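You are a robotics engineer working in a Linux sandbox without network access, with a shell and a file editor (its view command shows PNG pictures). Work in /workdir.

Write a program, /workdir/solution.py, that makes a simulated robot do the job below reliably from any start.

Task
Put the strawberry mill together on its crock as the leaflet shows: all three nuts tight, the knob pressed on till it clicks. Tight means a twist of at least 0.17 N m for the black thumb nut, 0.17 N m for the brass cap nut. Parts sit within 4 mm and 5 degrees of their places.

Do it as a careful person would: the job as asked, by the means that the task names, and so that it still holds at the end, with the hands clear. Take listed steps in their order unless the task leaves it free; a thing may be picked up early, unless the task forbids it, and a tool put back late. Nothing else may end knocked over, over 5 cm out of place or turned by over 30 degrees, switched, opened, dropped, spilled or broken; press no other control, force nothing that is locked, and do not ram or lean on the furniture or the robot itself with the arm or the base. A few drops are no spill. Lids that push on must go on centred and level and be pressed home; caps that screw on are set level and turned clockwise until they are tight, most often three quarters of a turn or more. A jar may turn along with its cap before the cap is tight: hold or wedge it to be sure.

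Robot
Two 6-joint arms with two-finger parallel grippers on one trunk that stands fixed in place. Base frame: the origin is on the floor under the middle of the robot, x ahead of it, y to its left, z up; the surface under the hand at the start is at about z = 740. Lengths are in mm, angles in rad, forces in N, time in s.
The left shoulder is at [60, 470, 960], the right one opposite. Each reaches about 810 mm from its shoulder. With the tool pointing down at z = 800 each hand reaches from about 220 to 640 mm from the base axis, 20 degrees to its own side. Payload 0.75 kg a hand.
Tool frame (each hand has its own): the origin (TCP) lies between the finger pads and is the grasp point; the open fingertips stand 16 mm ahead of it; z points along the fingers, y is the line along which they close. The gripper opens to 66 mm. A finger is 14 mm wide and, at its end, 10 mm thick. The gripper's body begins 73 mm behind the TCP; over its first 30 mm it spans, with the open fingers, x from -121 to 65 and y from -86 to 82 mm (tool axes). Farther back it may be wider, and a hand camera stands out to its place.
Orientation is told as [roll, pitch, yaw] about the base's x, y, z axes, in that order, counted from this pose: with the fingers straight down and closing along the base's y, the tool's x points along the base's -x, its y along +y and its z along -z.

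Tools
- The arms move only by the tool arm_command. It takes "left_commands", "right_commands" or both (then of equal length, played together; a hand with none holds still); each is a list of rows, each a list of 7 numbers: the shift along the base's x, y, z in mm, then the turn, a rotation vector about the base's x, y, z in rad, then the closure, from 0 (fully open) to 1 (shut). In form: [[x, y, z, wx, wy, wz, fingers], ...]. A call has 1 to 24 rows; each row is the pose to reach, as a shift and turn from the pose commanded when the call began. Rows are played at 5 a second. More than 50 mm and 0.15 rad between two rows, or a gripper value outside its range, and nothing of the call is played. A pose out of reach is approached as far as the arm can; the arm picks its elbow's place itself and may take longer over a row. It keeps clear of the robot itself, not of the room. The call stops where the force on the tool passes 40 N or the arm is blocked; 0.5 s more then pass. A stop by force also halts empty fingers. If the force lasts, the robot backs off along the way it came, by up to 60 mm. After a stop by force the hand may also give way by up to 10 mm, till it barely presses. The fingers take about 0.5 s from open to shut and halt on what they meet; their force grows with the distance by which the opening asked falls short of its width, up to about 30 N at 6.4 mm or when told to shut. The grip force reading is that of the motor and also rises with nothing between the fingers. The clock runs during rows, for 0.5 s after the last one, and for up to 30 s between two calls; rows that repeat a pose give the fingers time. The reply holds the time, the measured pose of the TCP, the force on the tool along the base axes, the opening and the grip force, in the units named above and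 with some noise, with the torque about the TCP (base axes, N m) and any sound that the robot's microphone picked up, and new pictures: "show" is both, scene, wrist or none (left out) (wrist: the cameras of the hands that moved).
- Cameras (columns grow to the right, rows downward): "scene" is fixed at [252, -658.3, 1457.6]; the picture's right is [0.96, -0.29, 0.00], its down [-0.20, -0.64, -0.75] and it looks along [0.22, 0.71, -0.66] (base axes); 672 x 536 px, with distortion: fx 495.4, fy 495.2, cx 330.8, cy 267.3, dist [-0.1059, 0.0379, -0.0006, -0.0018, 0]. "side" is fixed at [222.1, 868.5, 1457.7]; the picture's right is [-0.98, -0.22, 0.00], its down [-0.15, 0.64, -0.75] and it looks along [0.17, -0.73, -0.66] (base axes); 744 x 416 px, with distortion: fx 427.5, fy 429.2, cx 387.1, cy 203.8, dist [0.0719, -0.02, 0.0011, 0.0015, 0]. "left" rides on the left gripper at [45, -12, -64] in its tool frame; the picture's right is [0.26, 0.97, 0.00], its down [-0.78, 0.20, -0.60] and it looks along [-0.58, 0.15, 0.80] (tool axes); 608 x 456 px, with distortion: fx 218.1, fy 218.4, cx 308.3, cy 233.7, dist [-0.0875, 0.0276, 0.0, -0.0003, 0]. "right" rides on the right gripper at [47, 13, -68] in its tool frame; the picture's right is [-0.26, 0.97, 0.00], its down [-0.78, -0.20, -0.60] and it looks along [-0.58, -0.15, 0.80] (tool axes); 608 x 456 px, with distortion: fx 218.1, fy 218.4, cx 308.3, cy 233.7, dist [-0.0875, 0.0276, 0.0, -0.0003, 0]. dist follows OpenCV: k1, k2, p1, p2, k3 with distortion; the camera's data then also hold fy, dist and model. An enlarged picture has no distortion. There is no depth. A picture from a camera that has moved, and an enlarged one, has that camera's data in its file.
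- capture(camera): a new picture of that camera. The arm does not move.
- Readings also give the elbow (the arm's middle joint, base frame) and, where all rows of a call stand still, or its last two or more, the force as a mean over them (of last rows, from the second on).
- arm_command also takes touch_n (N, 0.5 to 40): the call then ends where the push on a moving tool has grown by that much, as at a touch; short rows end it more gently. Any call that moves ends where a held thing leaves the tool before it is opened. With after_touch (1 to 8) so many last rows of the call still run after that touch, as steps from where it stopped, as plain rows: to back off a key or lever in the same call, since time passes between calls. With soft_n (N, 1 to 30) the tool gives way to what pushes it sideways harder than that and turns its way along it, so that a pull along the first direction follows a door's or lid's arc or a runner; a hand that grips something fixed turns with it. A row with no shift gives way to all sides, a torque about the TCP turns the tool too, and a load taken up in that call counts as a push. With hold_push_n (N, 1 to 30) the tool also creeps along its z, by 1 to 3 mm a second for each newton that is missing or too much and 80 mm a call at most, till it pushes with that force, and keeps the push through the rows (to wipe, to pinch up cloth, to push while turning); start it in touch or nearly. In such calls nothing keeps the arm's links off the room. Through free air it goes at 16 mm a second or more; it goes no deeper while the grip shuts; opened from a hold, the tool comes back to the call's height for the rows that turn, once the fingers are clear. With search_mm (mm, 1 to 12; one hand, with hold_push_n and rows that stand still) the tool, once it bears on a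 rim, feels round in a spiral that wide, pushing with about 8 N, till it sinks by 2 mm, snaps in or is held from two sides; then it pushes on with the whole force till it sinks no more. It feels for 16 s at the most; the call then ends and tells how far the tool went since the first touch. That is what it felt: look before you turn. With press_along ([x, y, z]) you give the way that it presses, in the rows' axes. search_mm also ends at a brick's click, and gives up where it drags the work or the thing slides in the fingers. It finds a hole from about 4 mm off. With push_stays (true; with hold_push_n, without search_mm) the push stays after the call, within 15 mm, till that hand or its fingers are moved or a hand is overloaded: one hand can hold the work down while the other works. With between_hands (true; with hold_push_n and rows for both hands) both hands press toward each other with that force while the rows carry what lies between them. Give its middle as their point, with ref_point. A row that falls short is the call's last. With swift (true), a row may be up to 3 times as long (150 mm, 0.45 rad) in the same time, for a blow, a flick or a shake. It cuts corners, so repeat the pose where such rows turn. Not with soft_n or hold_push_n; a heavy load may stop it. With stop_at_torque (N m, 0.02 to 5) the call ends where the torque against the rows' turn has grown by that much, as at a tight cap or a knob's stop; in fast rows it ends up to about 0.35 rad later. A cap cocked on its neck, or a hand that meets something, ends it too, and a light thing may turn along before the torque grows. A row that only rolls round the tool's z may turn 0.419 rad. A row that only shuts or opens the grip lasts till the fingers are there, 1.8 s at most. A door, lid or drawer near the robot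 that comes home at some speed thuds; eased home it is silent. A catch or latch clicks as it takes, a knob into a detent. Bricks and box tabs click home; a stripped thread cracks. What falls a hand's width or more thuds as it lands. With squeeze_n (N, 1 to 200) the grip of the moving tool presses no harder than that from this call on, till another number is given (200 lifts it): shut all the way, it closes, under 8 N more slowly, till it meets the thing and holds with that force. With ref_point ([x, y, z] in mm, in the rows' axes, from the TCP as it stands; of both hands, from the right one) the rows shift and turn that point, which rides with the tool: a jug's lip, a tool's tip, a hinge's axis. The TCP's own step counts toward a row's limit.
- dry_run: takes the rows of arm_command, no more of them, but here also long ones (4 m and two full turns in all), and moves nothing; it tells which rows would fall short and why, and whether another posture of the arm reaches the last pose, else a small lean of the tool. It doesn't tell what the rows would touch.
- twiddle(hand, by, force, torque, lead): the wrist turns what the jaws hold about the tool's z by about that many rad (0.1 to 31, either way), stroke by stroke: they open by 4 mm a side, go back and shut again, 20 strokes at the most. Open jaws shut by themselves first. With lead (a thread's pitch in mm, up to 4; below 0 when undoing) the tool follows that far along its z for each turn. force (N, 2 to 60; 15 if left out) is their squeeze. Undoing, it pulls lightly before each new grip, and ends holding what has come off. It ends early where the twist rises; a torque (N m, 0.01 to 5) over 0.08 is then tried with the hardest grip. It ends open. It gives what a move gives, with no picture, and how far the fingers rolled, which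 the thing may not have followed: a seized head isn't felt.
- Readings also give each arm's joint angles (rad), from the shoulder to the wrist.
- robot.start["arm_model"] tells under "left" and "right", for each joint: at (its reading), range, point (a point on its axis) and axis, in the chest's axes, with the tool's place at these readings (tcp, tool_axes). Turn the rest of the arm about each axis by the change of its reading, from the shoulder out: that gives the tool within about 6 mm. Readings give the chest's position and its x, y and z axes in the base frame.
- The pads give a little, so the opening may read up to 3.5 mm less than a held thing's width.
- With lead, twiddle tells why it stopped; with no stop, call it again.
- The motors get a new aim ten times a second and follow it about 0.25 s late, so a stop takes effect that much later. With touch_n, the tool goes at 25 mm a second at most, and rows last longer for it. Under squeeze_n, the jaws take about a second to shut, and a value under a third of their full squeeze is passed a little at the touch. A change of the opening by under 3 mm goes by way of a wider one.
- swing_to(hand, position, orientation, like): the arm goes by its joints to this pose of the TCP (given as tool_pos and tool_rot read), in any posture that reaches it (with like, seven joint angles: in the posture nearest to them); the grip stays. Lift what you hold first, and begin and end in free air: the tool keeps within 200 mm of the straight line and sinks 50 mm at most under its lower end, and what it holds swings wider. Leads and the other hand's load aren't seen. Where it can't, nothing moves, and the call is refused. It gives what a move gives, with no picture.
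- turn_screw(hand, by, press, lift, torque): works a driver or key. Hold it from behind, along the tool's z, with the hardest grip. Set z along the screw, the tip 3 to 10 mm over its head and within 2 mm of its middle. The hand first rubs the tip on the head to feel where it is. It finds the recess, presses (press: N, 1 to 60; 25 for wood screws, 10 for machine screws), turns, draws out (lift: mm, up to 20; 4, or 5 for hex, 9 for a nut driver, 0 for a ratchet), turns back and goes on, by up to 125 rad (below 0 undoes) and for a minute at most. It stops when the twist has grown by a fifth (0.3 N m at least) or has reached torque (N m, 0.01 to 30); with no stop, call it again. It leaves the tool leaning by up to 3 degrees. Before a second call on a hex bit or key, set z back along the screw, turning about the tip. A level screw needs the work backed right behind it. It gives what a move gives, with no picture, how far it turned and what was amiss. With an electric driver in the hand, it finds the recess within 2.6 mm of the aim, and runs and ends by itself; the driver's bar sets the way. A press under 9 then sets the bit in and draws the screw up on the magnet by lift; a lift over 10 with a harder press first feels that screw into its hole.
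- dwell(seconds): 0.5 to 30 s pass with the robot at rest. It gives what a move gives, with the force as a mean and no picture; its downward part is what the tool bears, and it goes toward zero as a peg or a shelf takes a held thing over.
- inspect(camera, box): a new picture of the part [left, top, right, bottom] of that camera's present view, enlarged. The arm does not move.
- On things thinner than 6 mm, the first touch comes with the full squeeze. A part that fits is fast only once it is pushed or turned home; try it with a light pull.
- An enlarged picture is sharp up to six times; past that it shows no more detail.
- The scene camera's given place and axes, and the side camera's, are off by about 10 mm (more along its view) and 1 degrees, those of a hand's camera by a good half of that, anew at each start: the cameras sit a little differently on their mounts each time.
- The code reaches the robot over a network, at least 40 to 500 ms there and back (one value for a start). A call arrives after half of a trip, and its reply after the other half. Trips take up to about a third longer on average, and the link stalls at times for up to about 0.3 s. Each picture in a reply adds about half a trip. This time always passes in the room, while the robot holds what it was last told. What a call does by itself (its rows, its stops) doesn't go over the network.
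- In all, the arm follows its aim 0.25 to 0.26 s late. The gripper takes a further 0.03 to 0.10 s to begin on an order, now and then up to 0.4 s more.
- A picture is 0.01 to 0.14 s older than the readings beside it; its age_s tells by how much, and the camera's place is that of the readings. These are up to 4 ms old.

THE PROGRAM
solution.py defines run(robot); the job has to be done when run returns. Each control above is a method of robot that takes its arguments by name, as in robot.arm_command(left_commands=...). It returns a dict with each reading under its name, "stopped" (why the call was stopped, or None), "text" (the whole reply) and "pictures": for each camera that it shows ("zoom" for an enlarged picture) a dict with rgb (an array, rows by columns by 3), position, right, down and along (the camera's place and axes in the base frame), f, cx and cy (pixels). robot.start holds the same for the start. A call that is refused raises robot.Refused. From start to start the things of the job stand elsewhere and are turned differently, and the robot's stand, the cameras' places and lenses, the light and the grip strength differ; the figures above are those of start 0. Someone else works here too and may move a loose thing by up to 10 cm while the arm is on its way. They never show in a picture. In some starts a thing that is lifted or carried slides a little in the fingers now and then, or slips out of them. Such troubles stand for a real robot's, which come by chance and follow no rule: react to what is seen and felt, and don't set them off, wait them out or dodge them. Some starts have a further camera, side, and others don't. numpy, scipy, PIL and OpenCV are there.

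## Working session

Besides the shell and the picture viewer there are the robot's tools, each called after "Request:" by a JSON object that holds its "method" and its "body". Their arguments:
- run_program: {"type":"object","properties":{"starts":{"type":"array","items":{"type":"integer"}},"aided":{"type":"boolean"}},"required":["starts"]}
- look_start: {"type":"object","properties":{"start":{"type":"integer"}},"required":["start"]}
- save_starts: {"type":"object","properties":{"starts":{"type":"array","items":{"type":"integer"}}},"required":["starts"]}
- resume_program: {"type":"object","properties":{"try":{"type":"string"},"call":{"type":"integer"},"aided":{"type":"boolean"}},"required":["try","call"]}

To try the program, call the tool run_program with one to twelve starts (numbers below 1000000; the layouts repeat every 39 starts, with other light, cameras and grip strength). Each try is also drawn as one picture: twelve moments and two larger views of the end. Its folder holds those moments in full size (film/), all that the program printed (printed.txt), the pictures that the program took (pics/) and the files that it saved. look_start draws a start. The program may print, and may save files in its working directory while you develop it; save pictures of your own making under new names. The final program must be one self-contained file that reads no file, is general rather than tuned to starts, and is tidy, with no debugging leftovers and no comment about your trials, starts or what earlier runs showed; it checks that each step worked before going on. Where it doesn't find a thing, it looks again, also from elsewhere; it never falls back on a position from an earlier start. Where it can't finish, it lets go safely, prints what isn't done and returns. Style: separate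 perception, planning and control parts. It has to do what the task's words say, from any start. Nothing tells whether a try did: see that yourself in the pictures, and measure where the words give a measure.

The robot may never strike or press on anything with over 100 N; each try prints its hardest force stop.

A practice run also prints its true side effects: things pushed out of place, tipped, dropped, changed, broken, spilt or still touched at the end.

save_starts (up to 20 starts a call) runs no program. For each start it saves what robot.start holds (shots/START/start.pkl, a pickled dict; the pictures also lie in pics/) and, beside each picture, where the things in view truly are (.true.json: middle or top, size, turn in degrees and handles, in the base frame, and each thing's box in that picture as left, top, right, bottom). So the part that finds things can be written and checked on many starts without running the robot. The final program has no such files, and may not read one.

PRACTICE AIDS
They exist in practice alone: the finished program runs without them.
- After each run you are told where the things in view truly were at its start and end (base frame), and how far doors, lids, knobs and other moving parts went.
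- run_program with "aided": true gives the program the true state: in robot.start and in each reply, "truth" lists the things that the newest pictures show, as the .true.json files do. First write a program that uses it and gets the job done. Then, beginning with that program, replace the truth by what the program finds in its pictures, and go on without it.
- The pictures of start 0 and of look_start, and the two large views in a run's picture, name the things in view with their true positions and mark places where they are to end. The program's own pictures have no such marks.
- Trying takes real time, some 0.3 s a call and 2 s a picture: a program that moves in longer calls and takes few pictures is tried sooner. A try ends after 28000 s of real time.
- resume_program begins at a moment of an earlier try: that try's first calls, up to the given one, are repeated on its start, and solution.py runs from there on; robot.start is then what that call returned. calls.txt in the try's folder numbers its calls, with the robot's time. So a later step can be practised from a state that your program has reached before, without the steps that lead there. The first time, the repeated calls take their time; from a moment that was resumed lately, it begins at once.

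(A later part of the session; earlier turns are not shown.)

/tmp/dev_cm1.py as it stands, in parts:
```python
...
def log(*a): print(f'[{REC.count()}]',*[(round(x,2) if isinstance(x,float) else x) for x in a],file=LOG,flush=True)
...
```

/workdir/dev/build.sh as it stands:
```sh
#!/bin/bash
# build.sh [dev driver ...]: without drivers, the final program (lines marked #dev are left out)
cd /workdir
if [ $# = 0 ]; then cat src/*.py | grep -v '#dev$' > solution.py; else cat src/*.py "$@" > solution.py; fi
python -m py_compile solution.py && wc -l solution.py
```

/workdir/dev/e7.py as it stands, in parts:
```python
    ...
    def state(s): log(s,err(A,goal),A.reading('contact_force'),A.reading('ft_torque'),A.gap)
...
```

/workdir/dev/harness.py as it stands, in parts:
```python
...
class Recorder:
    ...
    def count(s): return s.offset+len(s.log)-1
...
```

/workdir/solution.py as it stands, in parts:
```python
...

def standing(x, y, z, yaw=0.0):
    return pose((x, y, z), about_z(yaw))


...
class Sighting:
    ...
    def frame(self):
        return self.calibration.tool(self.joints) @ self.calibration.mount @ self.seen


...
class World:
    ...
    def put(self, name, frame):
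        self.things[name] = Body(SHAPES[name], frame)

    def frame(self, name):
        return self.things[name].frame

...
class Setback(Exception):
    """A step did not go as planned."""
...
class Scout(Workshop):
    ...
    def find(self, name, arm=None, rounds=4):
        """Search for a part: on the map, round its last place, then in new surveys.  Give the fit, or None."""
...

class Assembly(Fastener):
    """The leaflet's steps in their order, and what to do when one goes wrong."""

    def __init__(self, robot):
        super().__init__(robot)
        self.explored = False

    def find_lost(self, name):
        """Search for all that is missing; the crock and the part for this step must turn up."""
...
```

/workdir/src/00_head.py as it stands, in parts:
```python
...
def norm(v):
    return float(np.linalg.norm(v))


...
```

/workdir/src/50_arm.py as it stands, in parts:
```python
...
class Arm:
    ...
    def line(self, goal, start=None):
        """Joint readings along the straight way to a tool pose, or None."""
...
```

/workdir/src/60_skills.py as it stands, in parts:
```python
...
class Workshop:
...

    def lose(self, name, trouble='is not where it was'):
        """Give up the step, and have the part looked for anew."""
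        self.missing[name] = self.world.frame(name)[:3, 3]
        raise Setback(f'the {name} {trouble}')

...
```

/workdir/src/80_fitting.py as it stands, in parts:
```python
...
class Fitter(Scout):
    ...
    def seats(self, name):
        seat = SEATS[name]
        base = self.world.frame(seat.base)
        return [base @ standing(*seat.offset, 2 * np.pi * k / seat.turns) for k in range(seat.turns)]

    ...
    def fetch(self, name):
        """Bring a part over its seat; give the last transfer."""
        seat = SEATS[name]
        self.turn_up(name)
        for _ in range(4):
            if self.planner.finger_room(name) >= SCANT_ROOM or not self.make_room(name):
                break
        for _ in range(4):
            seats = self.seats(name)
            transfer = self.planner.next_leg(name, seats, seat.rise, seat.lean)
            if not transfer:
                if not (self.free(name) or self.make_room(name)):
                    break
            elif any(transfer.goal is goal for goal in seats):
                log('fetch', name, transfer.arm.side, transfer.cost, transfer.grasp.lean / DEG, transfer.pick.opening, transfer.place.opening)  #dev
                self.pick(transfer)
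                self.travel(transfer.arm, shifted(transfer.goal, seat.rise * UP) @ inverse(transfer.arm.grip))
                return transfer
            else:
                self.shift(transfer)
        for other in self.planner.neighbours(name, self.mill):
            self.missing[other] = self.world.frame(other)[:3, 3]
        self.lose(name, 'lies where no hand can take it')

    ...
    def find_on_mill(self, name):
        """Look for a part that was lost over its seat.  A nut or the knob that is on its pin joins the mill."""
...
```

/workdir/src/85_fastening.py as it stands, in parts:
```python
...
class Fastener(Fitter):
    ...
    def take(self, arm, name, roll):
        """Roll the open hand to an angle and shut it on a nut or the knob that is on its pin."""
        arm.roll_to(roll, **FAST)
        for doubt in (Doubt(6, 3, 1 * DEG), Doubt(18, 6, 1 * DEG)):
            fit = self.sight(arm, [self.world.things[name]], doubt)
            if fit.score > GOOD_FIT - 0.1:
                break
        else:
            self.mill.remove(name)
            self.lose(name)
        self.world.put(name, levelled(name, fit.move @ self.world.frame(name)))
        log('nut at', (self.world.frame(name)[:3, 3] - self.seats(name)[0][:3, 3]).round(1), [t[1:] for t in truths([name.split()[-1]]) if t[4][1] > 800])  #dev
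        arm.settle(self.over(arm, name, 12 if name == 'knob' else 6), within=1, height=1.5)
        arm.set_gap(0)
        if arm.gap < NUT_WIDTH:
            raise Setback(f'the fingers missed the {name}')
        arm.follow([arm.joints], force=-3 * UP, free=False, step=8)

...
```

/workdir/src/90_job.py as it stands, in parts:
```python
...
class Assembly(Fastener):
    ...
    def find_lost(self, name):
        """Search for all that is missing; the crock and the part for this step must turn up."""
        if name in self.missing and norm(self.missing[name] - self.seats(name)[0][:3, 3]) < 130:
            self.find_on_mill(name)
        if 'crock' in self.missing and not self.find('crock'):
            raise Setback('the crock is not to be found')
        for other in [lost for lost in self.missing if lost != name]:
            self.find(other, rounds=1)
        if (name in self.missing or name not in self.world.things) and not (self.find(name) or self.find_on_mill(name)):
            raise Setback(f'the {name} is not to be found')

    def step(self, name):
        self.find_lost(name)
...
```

View /workdir/runs/060_start115/film.png

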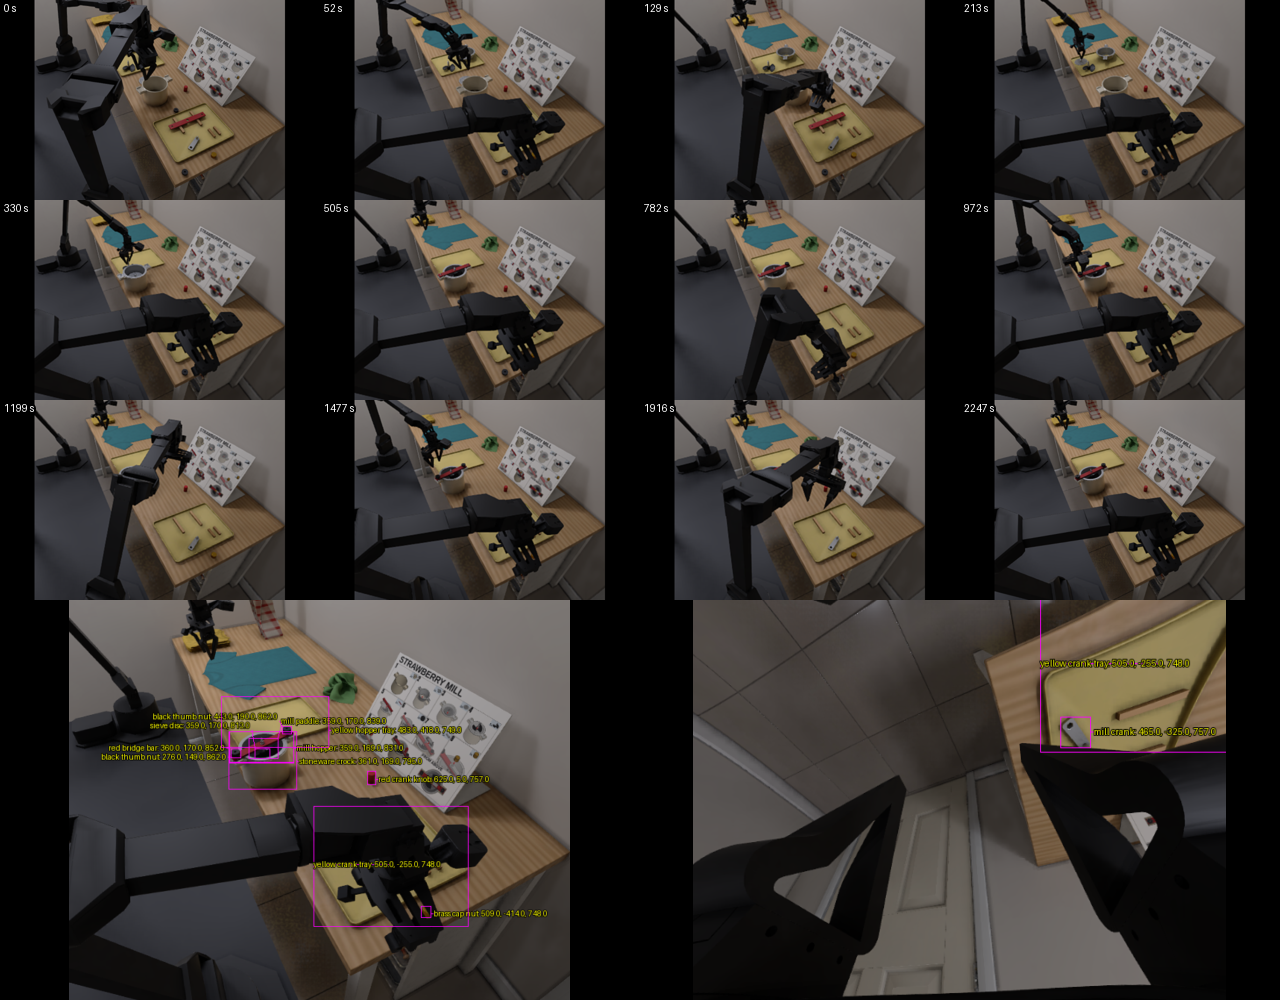

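```bash
cd /workdir && python3 - <<'E'
import numpy as np
D={106:[(334,-108,-19),(334,-109,161),(333,-109),(332,-109,100),(333,-109,-19),(307,-97,155),(331,-108),(280,-85)],
107:[(383,-111,157),(383,-111,157),(384,-112),(384,-112,-20),(384,-112,-23),(357,-103,162),(383,-112),(329,-94)],
108:[(326,-101,167),(326,-103,-13),(325,-104),(325,-104,-128),(325,-103,-13),(297,-99,170),(324,-103),(268,-94)],
109:[(379,204,116),(379,204,-64),(379,203),(379,203,49),(379,203,116),(369,230,110),(379,204),(359,257)],
111:[(420,200,138),(420,200,137),(420,200),(419,200,-100),(419,200,-42),(397,218,141),(418,201),(374,236)],
112:[(387,222,-68),(386,222,-68),(387,220),(387,221,48),(387,221,-67),(378,248,108),(386,222),(369,275)],
113:[(376,121,-163),(376,120,-162),(377,122),(376,121,-38),(376,121,18),(349,112,-160),(375,121),(322,102)],
114:[(321,-104,-16),(322,-104,-16),(321,-105),(321,-105,44),(321,-104,163),(294,-95,160),(320,-104),(267,-85)],
116:[(329,-91,-16),(328,-91,164),(329,-92),(328,-91,-72),(328,-91,-16),(300,-85,166),(327,-91),(272,-78)]}
w=lambda a,p:(a+p/2)%p-p/2
for s,(c,h,sv,p,b,cr,cap,k) in D.items():
    C=np.array(c[:2],float); u=np.array([np.cos(np.radians(cr[2])),np.sin(np.radians(cr[2]))])
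    n=lambda v:round(float(np.linalg.norm(np.array(v[:2])-C)),1)
    print(s,'from crock: hopper',n(h),'sieve',n(sv),'paddle',n(p),'bar',n(b),'crank',n(np.array(cr[:2])-26.7*u),'cap',n(cap),'knob',n(np.array(k)-56*u),'| turns',w(h[2]-c[2],180),w(b[2]-h[2],180),w(cr[2]-p[2],60))
E
```

```text
106 from crock: hopper 1.0 sieve 1.4 paddle 2.2 bar 1.4 crank 2.8 cap 3.0 knob 3.3 | turns 0.0 0.0 -5.0
107 from crock: hopper 0.0 sieve 1.4 paddle 1.4 bar 1.4 crank 0.7 cap 1.0 knob 0.8 | turns 0.0 0.0 2.0
108 from crock: hopper 2.0 sieve 3.2 paddle 3.2 bar 2.2 crank 3.8 cap 2.8 knob 3.9 | turns 0.0 0.0 -2.0
109 from crock: hopper 0.0 sieve 1.0 paddle 1.0 bar 1.0 crank 1.3 cap 0.0 knob 0.9 | turns 0.0 0.0 1.0
111 from crock: hopper 0.0 sieve 0.0 paddle 1.0 bar 1.0 crank 2.5 cap 2.2 knob 2.6 | turns -1.0 1.0 1.0
112 from crock: hopper 1.0 sieve 2.0 paddle 1.0 bar 1.0 crank 1.0 cap 1.0 knob 0.7 | turns 0.0 1.0 0.0
113 from crock: hopper 1.0 sieve 1.4 paddle 0.0 bar 0.0 crank 1.9 cap 1.0 knob 1.4 | turns 1.0 0.0 -2.0
114 from crock: hopper 1.0 sieve 1.0 paddle 1.0 bar 0.0 crank 1.9 cap 1.0 knob 1.4 | turns 0.0 -1.0 -4.0
116 from crock: hopper 1.0 sieve 1.0 paddle 1.0 bar 1.0 crank 3.1 cap 2.0 knob 2.7 | turns 0.0 0.0 -2.0
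```

```bash
cd /workdir && python3 - <<'E'
import cv2, numpy as np
im=cv2.imread('runs/060_start115/film.png')
T=[]
for (r,c,t) in ((1,1,'505'),(1,2,'782'),(1,3,'972'),(2,1,'1477'),(2,2,'1916'),(2,3,'2247')):
    f=im[r*200:(r+1)*200,c*320:(c+1)*320][45:105,100:170]
    f=cv2.resize((255*(f/255.)**0.7).astype(np.uint8),None,fx=7,fy=7,interpolation=cv2.INTER_CUBIC)
    for k in range(0,490,70): cv2.line(f,(k,0),(k,419),(0,255,0),1)
    for k in range(0,420,70): cv2.line(f,(0,k),(489,k),(0,255,0),1)
    cv2.putText(f,t,(5,25),0,.9,(255,255,255),2); T.append(f)
cv2.imwrite('view/a115.png',np.vstack([np.hstack(T[:3]),np.hstack(T[3:])]))
E
python3 - <<'E'
import glob,re,numpy as np
S=[]
for f in sorted(glob.glob('/workdir/runs/04[1-9]*/log.txt')+glob.glob('/workdir/runs/05*/log.txt')):
    L=open(f).read().split('\n')
    for a,b in zip(L,L[1:]):
        if 'nut at' in b and 'locate nut' in a: S.append((float(a.split()[3]),f.split('/')[3],a[:90]))
S.sort(); print(len(S),np.percentile([s[0] for s in S],[0,1,5,25,50,75]))
for s in S[:8]: print(s)
E
grep -h "SETBACK.*nut" runs/04[1-9]*/log.txt runs/05*/log.txt | cut -d' ' -f2- | sort | uniq -c | sort -rn | head -20; sed -n 205,262p src/20_fit.py >/dev/null
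```

```text
964 [0.53 0.57 0.6  0.65 0.72 0.77]
(0.53, '045_start40', '[662] locate nut 0.53 282 [-0.4  0.7  0.9 -0.3  0.7 -0. ] 0.1')
(0.55, '045_start40', '[708] locate nut 0.55 283 [-0.2 -0.3 -0.9 -0.  -0.5  0. ] 0.09')
(0.56, '045_start40', '[689] locate nut 0.56 283 [-1.  -0.5 -1.1  0.  -0.8  0. ] 0.15')
(0.56, '049_start49', '[544] locate nut 0.56 291 [ 0.3  1.2  2.1  1.3  0.5 -0. ] 0.09')
(0.57, '041_start16', '[507] locate nut 0.57 273 [ 0.4 -0.9 -0.8 -0.2 -0.4  0. ] 0.11')
(0.57, '041_start16', '[526] locate nut 0.57 283 [-1.7  1.7 -0.7 -0.1 -0.4 -0. ] 0.08')
(0.57, '045_start40', '[644] locate nut 0.57 280 [-0.1 -0.9 -1.   0.2 -0.8 -0. ] 0.11')
(0.57, '045_start40', '[671] locate nut 0.57 280 [-0.9 -0.9 -2.1  0.2 -0.9  0. ] 0.14')
      7 SETBACK second nut no hand can bring the second nut to the mill 
      7 SETBACK nut the hand cannot get to its place 
      6 SETBACK second nut the second nut is not to be found 
      4 SETBACK second nut the hand cannot get to its place 
      4 SETBACK nut the nut sits askew in the fingers 
      3 SETBACK second nut the second nut is not where it was 
      3 SETBACK nut the nut is not where it was 
      2 SETBACK second nut the place for the second nut is not to be seen 
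      2 SETBACK nut no hand can bring the nut to the mill 
      1 SETBACK second nut the second nut sits askew in the fingers 
      1 SETBACK hopper the nut is not where it was 
```

View /workdir/view/a115.png

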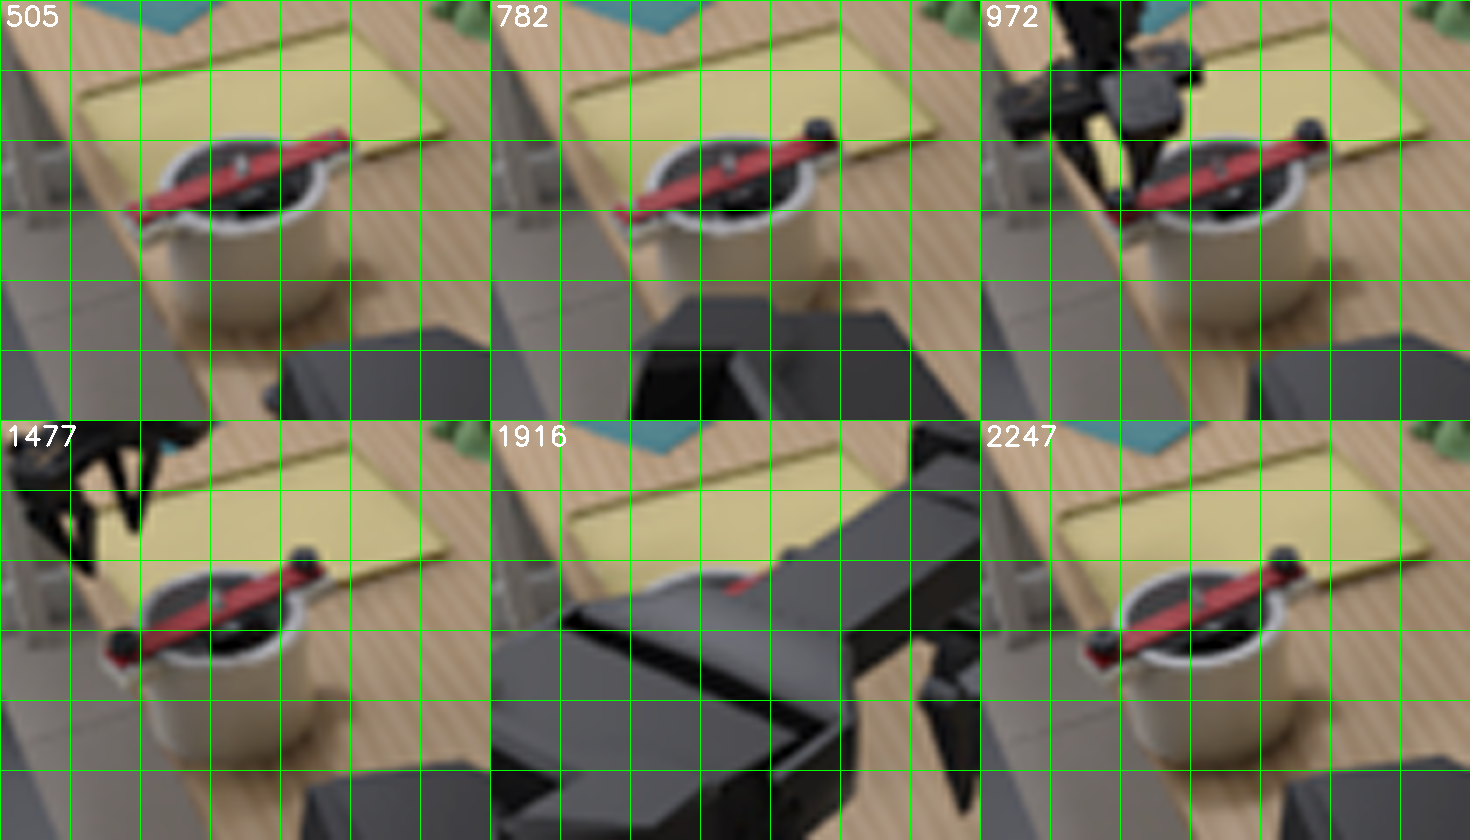

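```bash
cd /workdir && grep -H "SETBACK.*the crock is" runs/0[3-5]*/log.txt | cut -c1-110 | tail -25; echo; grep -H "crock is not" runs/05[2-8]*/printed.txt runs/060*/printed.txt | cut -c1-120; echo; for f in $(grep -lE "SETBACK (sieve|paddle|bar|nut|second nut|crank|cap|knob) the crock is not where" runs/04*/log.txt runs/05*/log.txt | tail -5); do echo "== $f"; grep -A9 -E "SETBACK (sieve|paddle|bar|nut|second nut|crank|cap|knob) the crock is not where" $f | cut -c1-110 | head -12; done; sed -n '/def candidates/,$p' src/25_map.py; sed -n '/def viewpoint/,/def vantage/p' src/40_plan.py
```

```text
runs/036_start14/log.txt:[136] SETBACK hopper the crock is not where it was
runs/039_start2/log.txt:[522] SETBACK second nut the crock is not where it was 
runs/039_start2/log.txt:[619] SETBACK second nut the crock is not to be found 
runs/039_start6/log.txt:[102] SETBACK hopper the crock is not where it was 
runs/040_start12/log.txt:[572] SETBACK nut the crock is not where it was 
runs/040_start16/log.txt:[914] SETBACK cap the crock is not where it was 
runs/040_start16/log.txt:[1005] SETBACK cap the crock is not to be found 
runs/040_start16/log.txt:[1088] SETBACK cap the crock is not to be found 
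runs/040_start16/log.txt:[1169] SETBACK cap the crock is not to be found 
runs/040_start16/log.txt:[1250] SETBACK cap the crock is not to be found 
runs/040_start17/log.txt:[120] SETBACK hopper the crock is not where it was 
runs/040_start22/log.txt:[646] SETBACK second nut the crock is not where it was 
runs/041_start22/log.txt:[159] SETBACK hopper the crock is not where it was 
runs/045_start48/log.txt:[80] SETBACK hopper the crock is not where it was 
runs/047_start45/log.txt:[100] SETBACK hopper the crock is not where it was 
runs/048_start80/log.txt:[113] SETBACK hopper the crock is not to be found 
runs/051_start125/log.txt:[79] SETBACK hopper the crock is not where it was 

runs/057_start72/printed.txt:A setback on the way to the hopper: the crock is not where it was.
runs/057_start75/printed.txt:A setback on the way to the hopper: the crock is not where it was.
runs/058_start134/printed.txt:A setback on the way to the hopper: the crock is not where it was.
runs/058_start135/printed.txt:A setback on the way to the hopper: the crock is not where it was.
runs/060_start111/printed.txt:A setback on the way to the hopper: the crock is not where it was.

== runs/040_start12/log.txt
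[572] SETBACK nut the crock is not where it was 
candidates hopper [0.7] [[280.0, 170.0]]
[581] locate hopper+bar 0.42 400 [-0.9  0.1 -1.  -0.1  0.3 75.2] 1.32
candidates crank [0.75 0.7  0.32] [[882.5, 290.0], [880.0, 427.5], [875.0, 617.5]]
[588] locate crank 0.34 400 [-2.6  7.2 -4.6 15.1 18.5 83.1] 2.08
[590] locate crank 0.36 400 [ -1.3  -5.6  -4.5  28.7   0.7 130.7] 2.21
[593] locate hopper+bar 0.42 375 [-0.1 -0.3 -0.6 -0.8 -0.3 -0.3] 0.35
[597] locate nut 0.78 289 [ 3.  -2.3  0.5  0.1 -0.1  0. ] 0.09
[597] nut at [-1.3  0.9  1.5] [([306.0, 253.0, 862.0], 85.0, 0, [855.0, 869.0])]
[605] STOPPED arm_command stopped in row 4 (left hand): the torque grew by the amount asked; the commanded pos
== runs/040_start16/log.txt
[914] SETBACK cap the crock is not where it was 
[919] locate cap 0.61 354 [ 1.6  0.2 -2.8  1.8  0.4  0.2] 0.11
[919] grip 20.8 [-0.68 -0.37 26.14] [-5.4 -1.5]
[921] down False [ 4.6 12.8 62.6  1.3 -1.3  0.3] [-6.  9. 24.]
[922] down True [ 4.2 12.4 62.6  1.3 -1.2  0.3] [ 9.  9. 24.]
candidates hopper [0.4  0.39 0.36] [[547.5, -467.5], [387.5, 42.5], [452.5, -430.0]]
[934] locate hopper+bar 0.07 400 [-5.8 -5.4 -8.4  0.5  1.2 -2.4] 1.37
[937] locate hopper+bar 0.06 400 [-27.  -28.   -4.    0.6   0.2  -0.1] 1.57
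candidates hopper [0.64 0.47 0.3 ] [[375.0, -67.5], [477.5, -435.0], [807.5, -502.5]]
[966] locate hopper+bar 0.18 400 [-1.5 -3.  -2.1 -0.6  0.3 -6.2] 1.54
== runs/040_start22/log.txt
[646] SETBACK second nut the crock is not where it was 
candidates hopper [0.51] [[267.5, 155.0]]
[655] locate hopper+bar 0.32 400 [-1.5 -0.8 -1.3 -0.1 -0.7 48.5] 1.41
[658] locate hopper+bar 0.36 400 [ 0.4 -2.  -1.1 -0.1 -0.  -0.1] 0.25
[659] locate nut 0.57 283 [-1.3  1.6  0.   1.3 -0.2 30.7] 0.28
[662] locate hopper+bar 0.41 369 [-0.7  0.3 -0.2  0.  -0.2 -0.1] 0.31
[666] locate nut 0.75 289 [ 1.6 -1.5 -4.6 -0.3 -0.3 -0. ] 0.08
[666] nut at [0.3 0.1 1.4] [([314.0, 218.0, 862.0], 9.0, 0, [855.0, 869.0]), ([201.0, 89.0, 862.0], -10.0, 0, 
[671] STOPPED arm_command stopped in row 3 (left hand): the torque grew by the amount asked; the commanded pos
[671] stroke False False 2.78 -0.08 -0.06
    def candidates(self, name, known, table, lift=0.0):
        """Places that look like a part, the likeliest first; known bodies are left out of the pictures."""
        colour, inner, radius, height, fill = LOOKS[name.split()[-1]]
        top, seen = self.share('top', height + lift, known)
        widest = (1.5 * radius + 15) / self.CELL
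        far_from_top = ndimage.distance_transform_edt(np.pad((top < 0.7) & seen, 60, constant_values=True)) > widest
        on_table = ndimage.distance_transform_edt(~far_from_top)[60:-60, 60:-60] > widest
        on_table &= (inside(table, self.GRID) > 0) & (self.GRID[..., 0] < FARTHEST)
        share, seen = self.share(colour, height + lift, known)
        seen = (seen & on_table).astype(np.float32)
        span = np.arange(-int(radius / 2 + 6), int(radius / 2 + 6) + 1) * self.CELL
        away = np.hypot(*np.meshgrid(span, span))
        means = []
        ring, surroundings = (away >= inner) & (away < radius), (away > radius + 4) & (away < 1.25 * radius + 13)
        for kernel, least in ((ring, 0.8), (surroundings, 0.3)):
            kernel = kernel.astype(np.float32) / kernel.sum()
            means.append(cv2.filter2D(share * seen, -1, kernel) / np.maximum(cv2.filter2D(seen, -1, kernel), least))
        response = (means[0] - 0.8 * means[1]) / fill * on_table
        highest = ndimage.maximum_filter(response, int(max(radius, 20) / self.CELL) * 2 + 1)
        peaks = (response == highest) & (response > 0.14)
        print('candidates', name, np.sort(response[peaks])[::-1][:3], self.GRID[peaks][np.argsort(-response[peaks])][:3].tolist(), file=LOG)  #dev
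        return [np.r_[place, TABLE] for place in self.GRID[peaks][np.argsort(-response[peaks])]]
    def viewpoint(self, arm, point, distance=170.0, lean=10 * DEG, sway=0.0, roll=0.0):
        """A free tool pose from which the camera sees a point beyond the fingertips, or None."""
        for back, extra in itertools.product((0, 40, 80), np.arange(0, 60, 5) * DEG):
            axes = pointing(bearing(point - arm.shoulder), lean + extra, sway) @ about_z(-roll)
            tool = pose(point - axes @ (-10, arm.calibration.mount[1, 3], distance + back), axes)
            if (arm.calibration.joints_for(tool) is not None
                    and self.world.clearance(placed(tool, hand_cloud(FULL_GAP))) > 15):
                return tool
        return None

    def vantage(self, arm, bodies, blockers):
```

```bash
cd /workdir && rm -rf /tmp/src_060 && cp -r src /tmp/src_060 && python3 - <<'E'
def edit(p,old,new):
    s=open(p).read(); assert s.count(old)==1,(p,old); open(p,'w').write(s.replace(old,new))
edit('src/60_skills.py','''    def lose(self, name, trouble='is not where it was'):
        """Give up the step, and have the part looked for anew."""
        self.missing[name] = self.world.frame(name)[:3, 3]
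''','''    def miss(self, name):
        """Have a part looked for anew."""
        self.missing[name] = self.world.frame(name)[:3, 3]

    def lose(self, name, trouble='is not where it was'):
        """Give up the step, since a part is missing."""
        self.miss(name)
''')
edit('src/80_fitting.py',"            self.missing[other] = self.world.frame(other)[:3, 3]\n","            self.miss(other)\n")
edit('src/85_fastening.py','''            self.mill.remove(name)
            self.lose(name)
''','''            self.mill.remove(name)
            self.miss('crock')      # the whole mill may have moved
            self.lose(name)
''')
edit('src/90_job.py','''        if name in self.missing and norm(self.missing[name] - self.seats(name)[0][:3, 3]) < 130:
            self.find_on_mill(name)
        if 'crock' in self.missing and not self.find('crock'):
            raise Setback('the crock is not to be found')
''','''        near_seat = name in self.missing and norm(self.missing[name] - self.seats(name)[0][:3, 3]) < 130
        if near_seat:
            self.find_on_mill(name)
        if 'crock' in self.missing:
            if not self.find('crock'):
                raise Setback('the crock is not to be found')
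            if near_seat:
                self.find_on_mill(name)
''')
edit('src/90_job.py','''self.find_on_mill(name)):
            raise Setback(f'the {name} is not to be found')
''','''self.find_on_mill(name)):
            self.miss('crock')      # the mill may have moved with the part on it
            raise Setback(f'the {name} is not to be found')
''')
E
bash dev/build.sh && diff /tmp/solution_060.py solution.py; awk 'length>120' solution.py | wc -l; grep -nE "#dev|log\(|truth" solution.py
```

```text
3264 solution.py
2200,2201c2200,2201
<     def lose(self, name, trouble='is not where it was'):
<         """Give up the step, and have the part looked for anew."""
---
>     def miss(self, name):
>         """Have a part looked for anew."""
2202a2203,2206
> 
>     def lose(self, name, trouble='is not where it was'):
>         """Give up the step, since a part is missing."""
>         self.miss(name)
2732c2736
<             self.missing[other] = self.world.frame(other)[:3, 3]
---
>             self.miss(other)
2981a2986
>             self.miss('crock')      # the whole mill may have moved
3177c3182,3183
<         if name in self.missing and norm(self.missing[name] - self.seats(name)[0][:3, 3]) < 130:
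---
>         near_seat = name in self.missing and norm(self.missing[name] - self.seats(name)[0][:3, 3]) < 130
>         if near_seat:
3179,3180c3185,3189
<         if 'crock' in self.missing and not self.find('crock'):
<             raise Setback('the crock is not to be found')
---
>         if 'crock' in self.missing:
>             if not self.find('crock'):
>                 raise Setback('the crock is not to be found')
>             if near_seat:
>                 self.find_on_mill(name)
3183a3193
>             self.miss('crock')      # the mill may have moved with the part on it
0
574:            r, g, b = cv2.split(np.log(cv2.GaussianBlur(self.rgb.astype(np.float32), (0, 0), blur) + 30))
911:    r, g, b = cv2.split(np.log(cv2.GaussianBlur(picture.rgb.astype(np.float32), (0, 0), 0.8) + 8))
```

```bash
cd /workdir && cp solution.py /tmp/solution_061.py && rm -rf /tmp/src_061 && cp -r src /tmp/src_061 && python3 - <<'E'
# Control flow of find_lost on a stand-in: the mill has moved, so the nut shows only once the crock is found anew.
import runpy, numpy as np
m=runpy.run_path('solution.py'); A=m['Assembly']
for crock_flagged in (True,False):
    job=A.__new__(A); job.world=m['World'](); job.mill=['crock','hopper']; job.missing={}; calls=[]; state={'fresh':False}
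    job.world.put('crock',m['standing'](380,170,740)); job.world.put('hopper',m['standing'](380,170,800))
    job.world.put('second nut',job.seats('second nut')[0])
    def find(name,arm=None,rounds=4):
        calls.append('find '+name)
        if name=='crock': state['fresh']=True; job.missing.pop('crock'); return True
    def on_mill(name):
        calls.append('on mill')
        if state['fresh']: job.missing.pop(name,None)
        return state['fresh']
    job.find,job.find_on_mill=find,on_mill
    job.miss('second nut')
    if crock_flagged: job.miss('crock')
    for k in range(3):
        try: job.find_lost('second nut'); break
        except m['Setback'] as e: calls.append('SETBACK')
    print(crock_flagged,calls,job.missing)
E
ls runs | grep -E "start(13[89]|14[0-4]|15[6-9])$"
```

```text
True ['on mill', 'find crock', 'on mill'] {}
False ['on mill', 'find second nut', 'on mill', 'SETBACK', 'on mill', 'find crock', 'on mill'] {}
```

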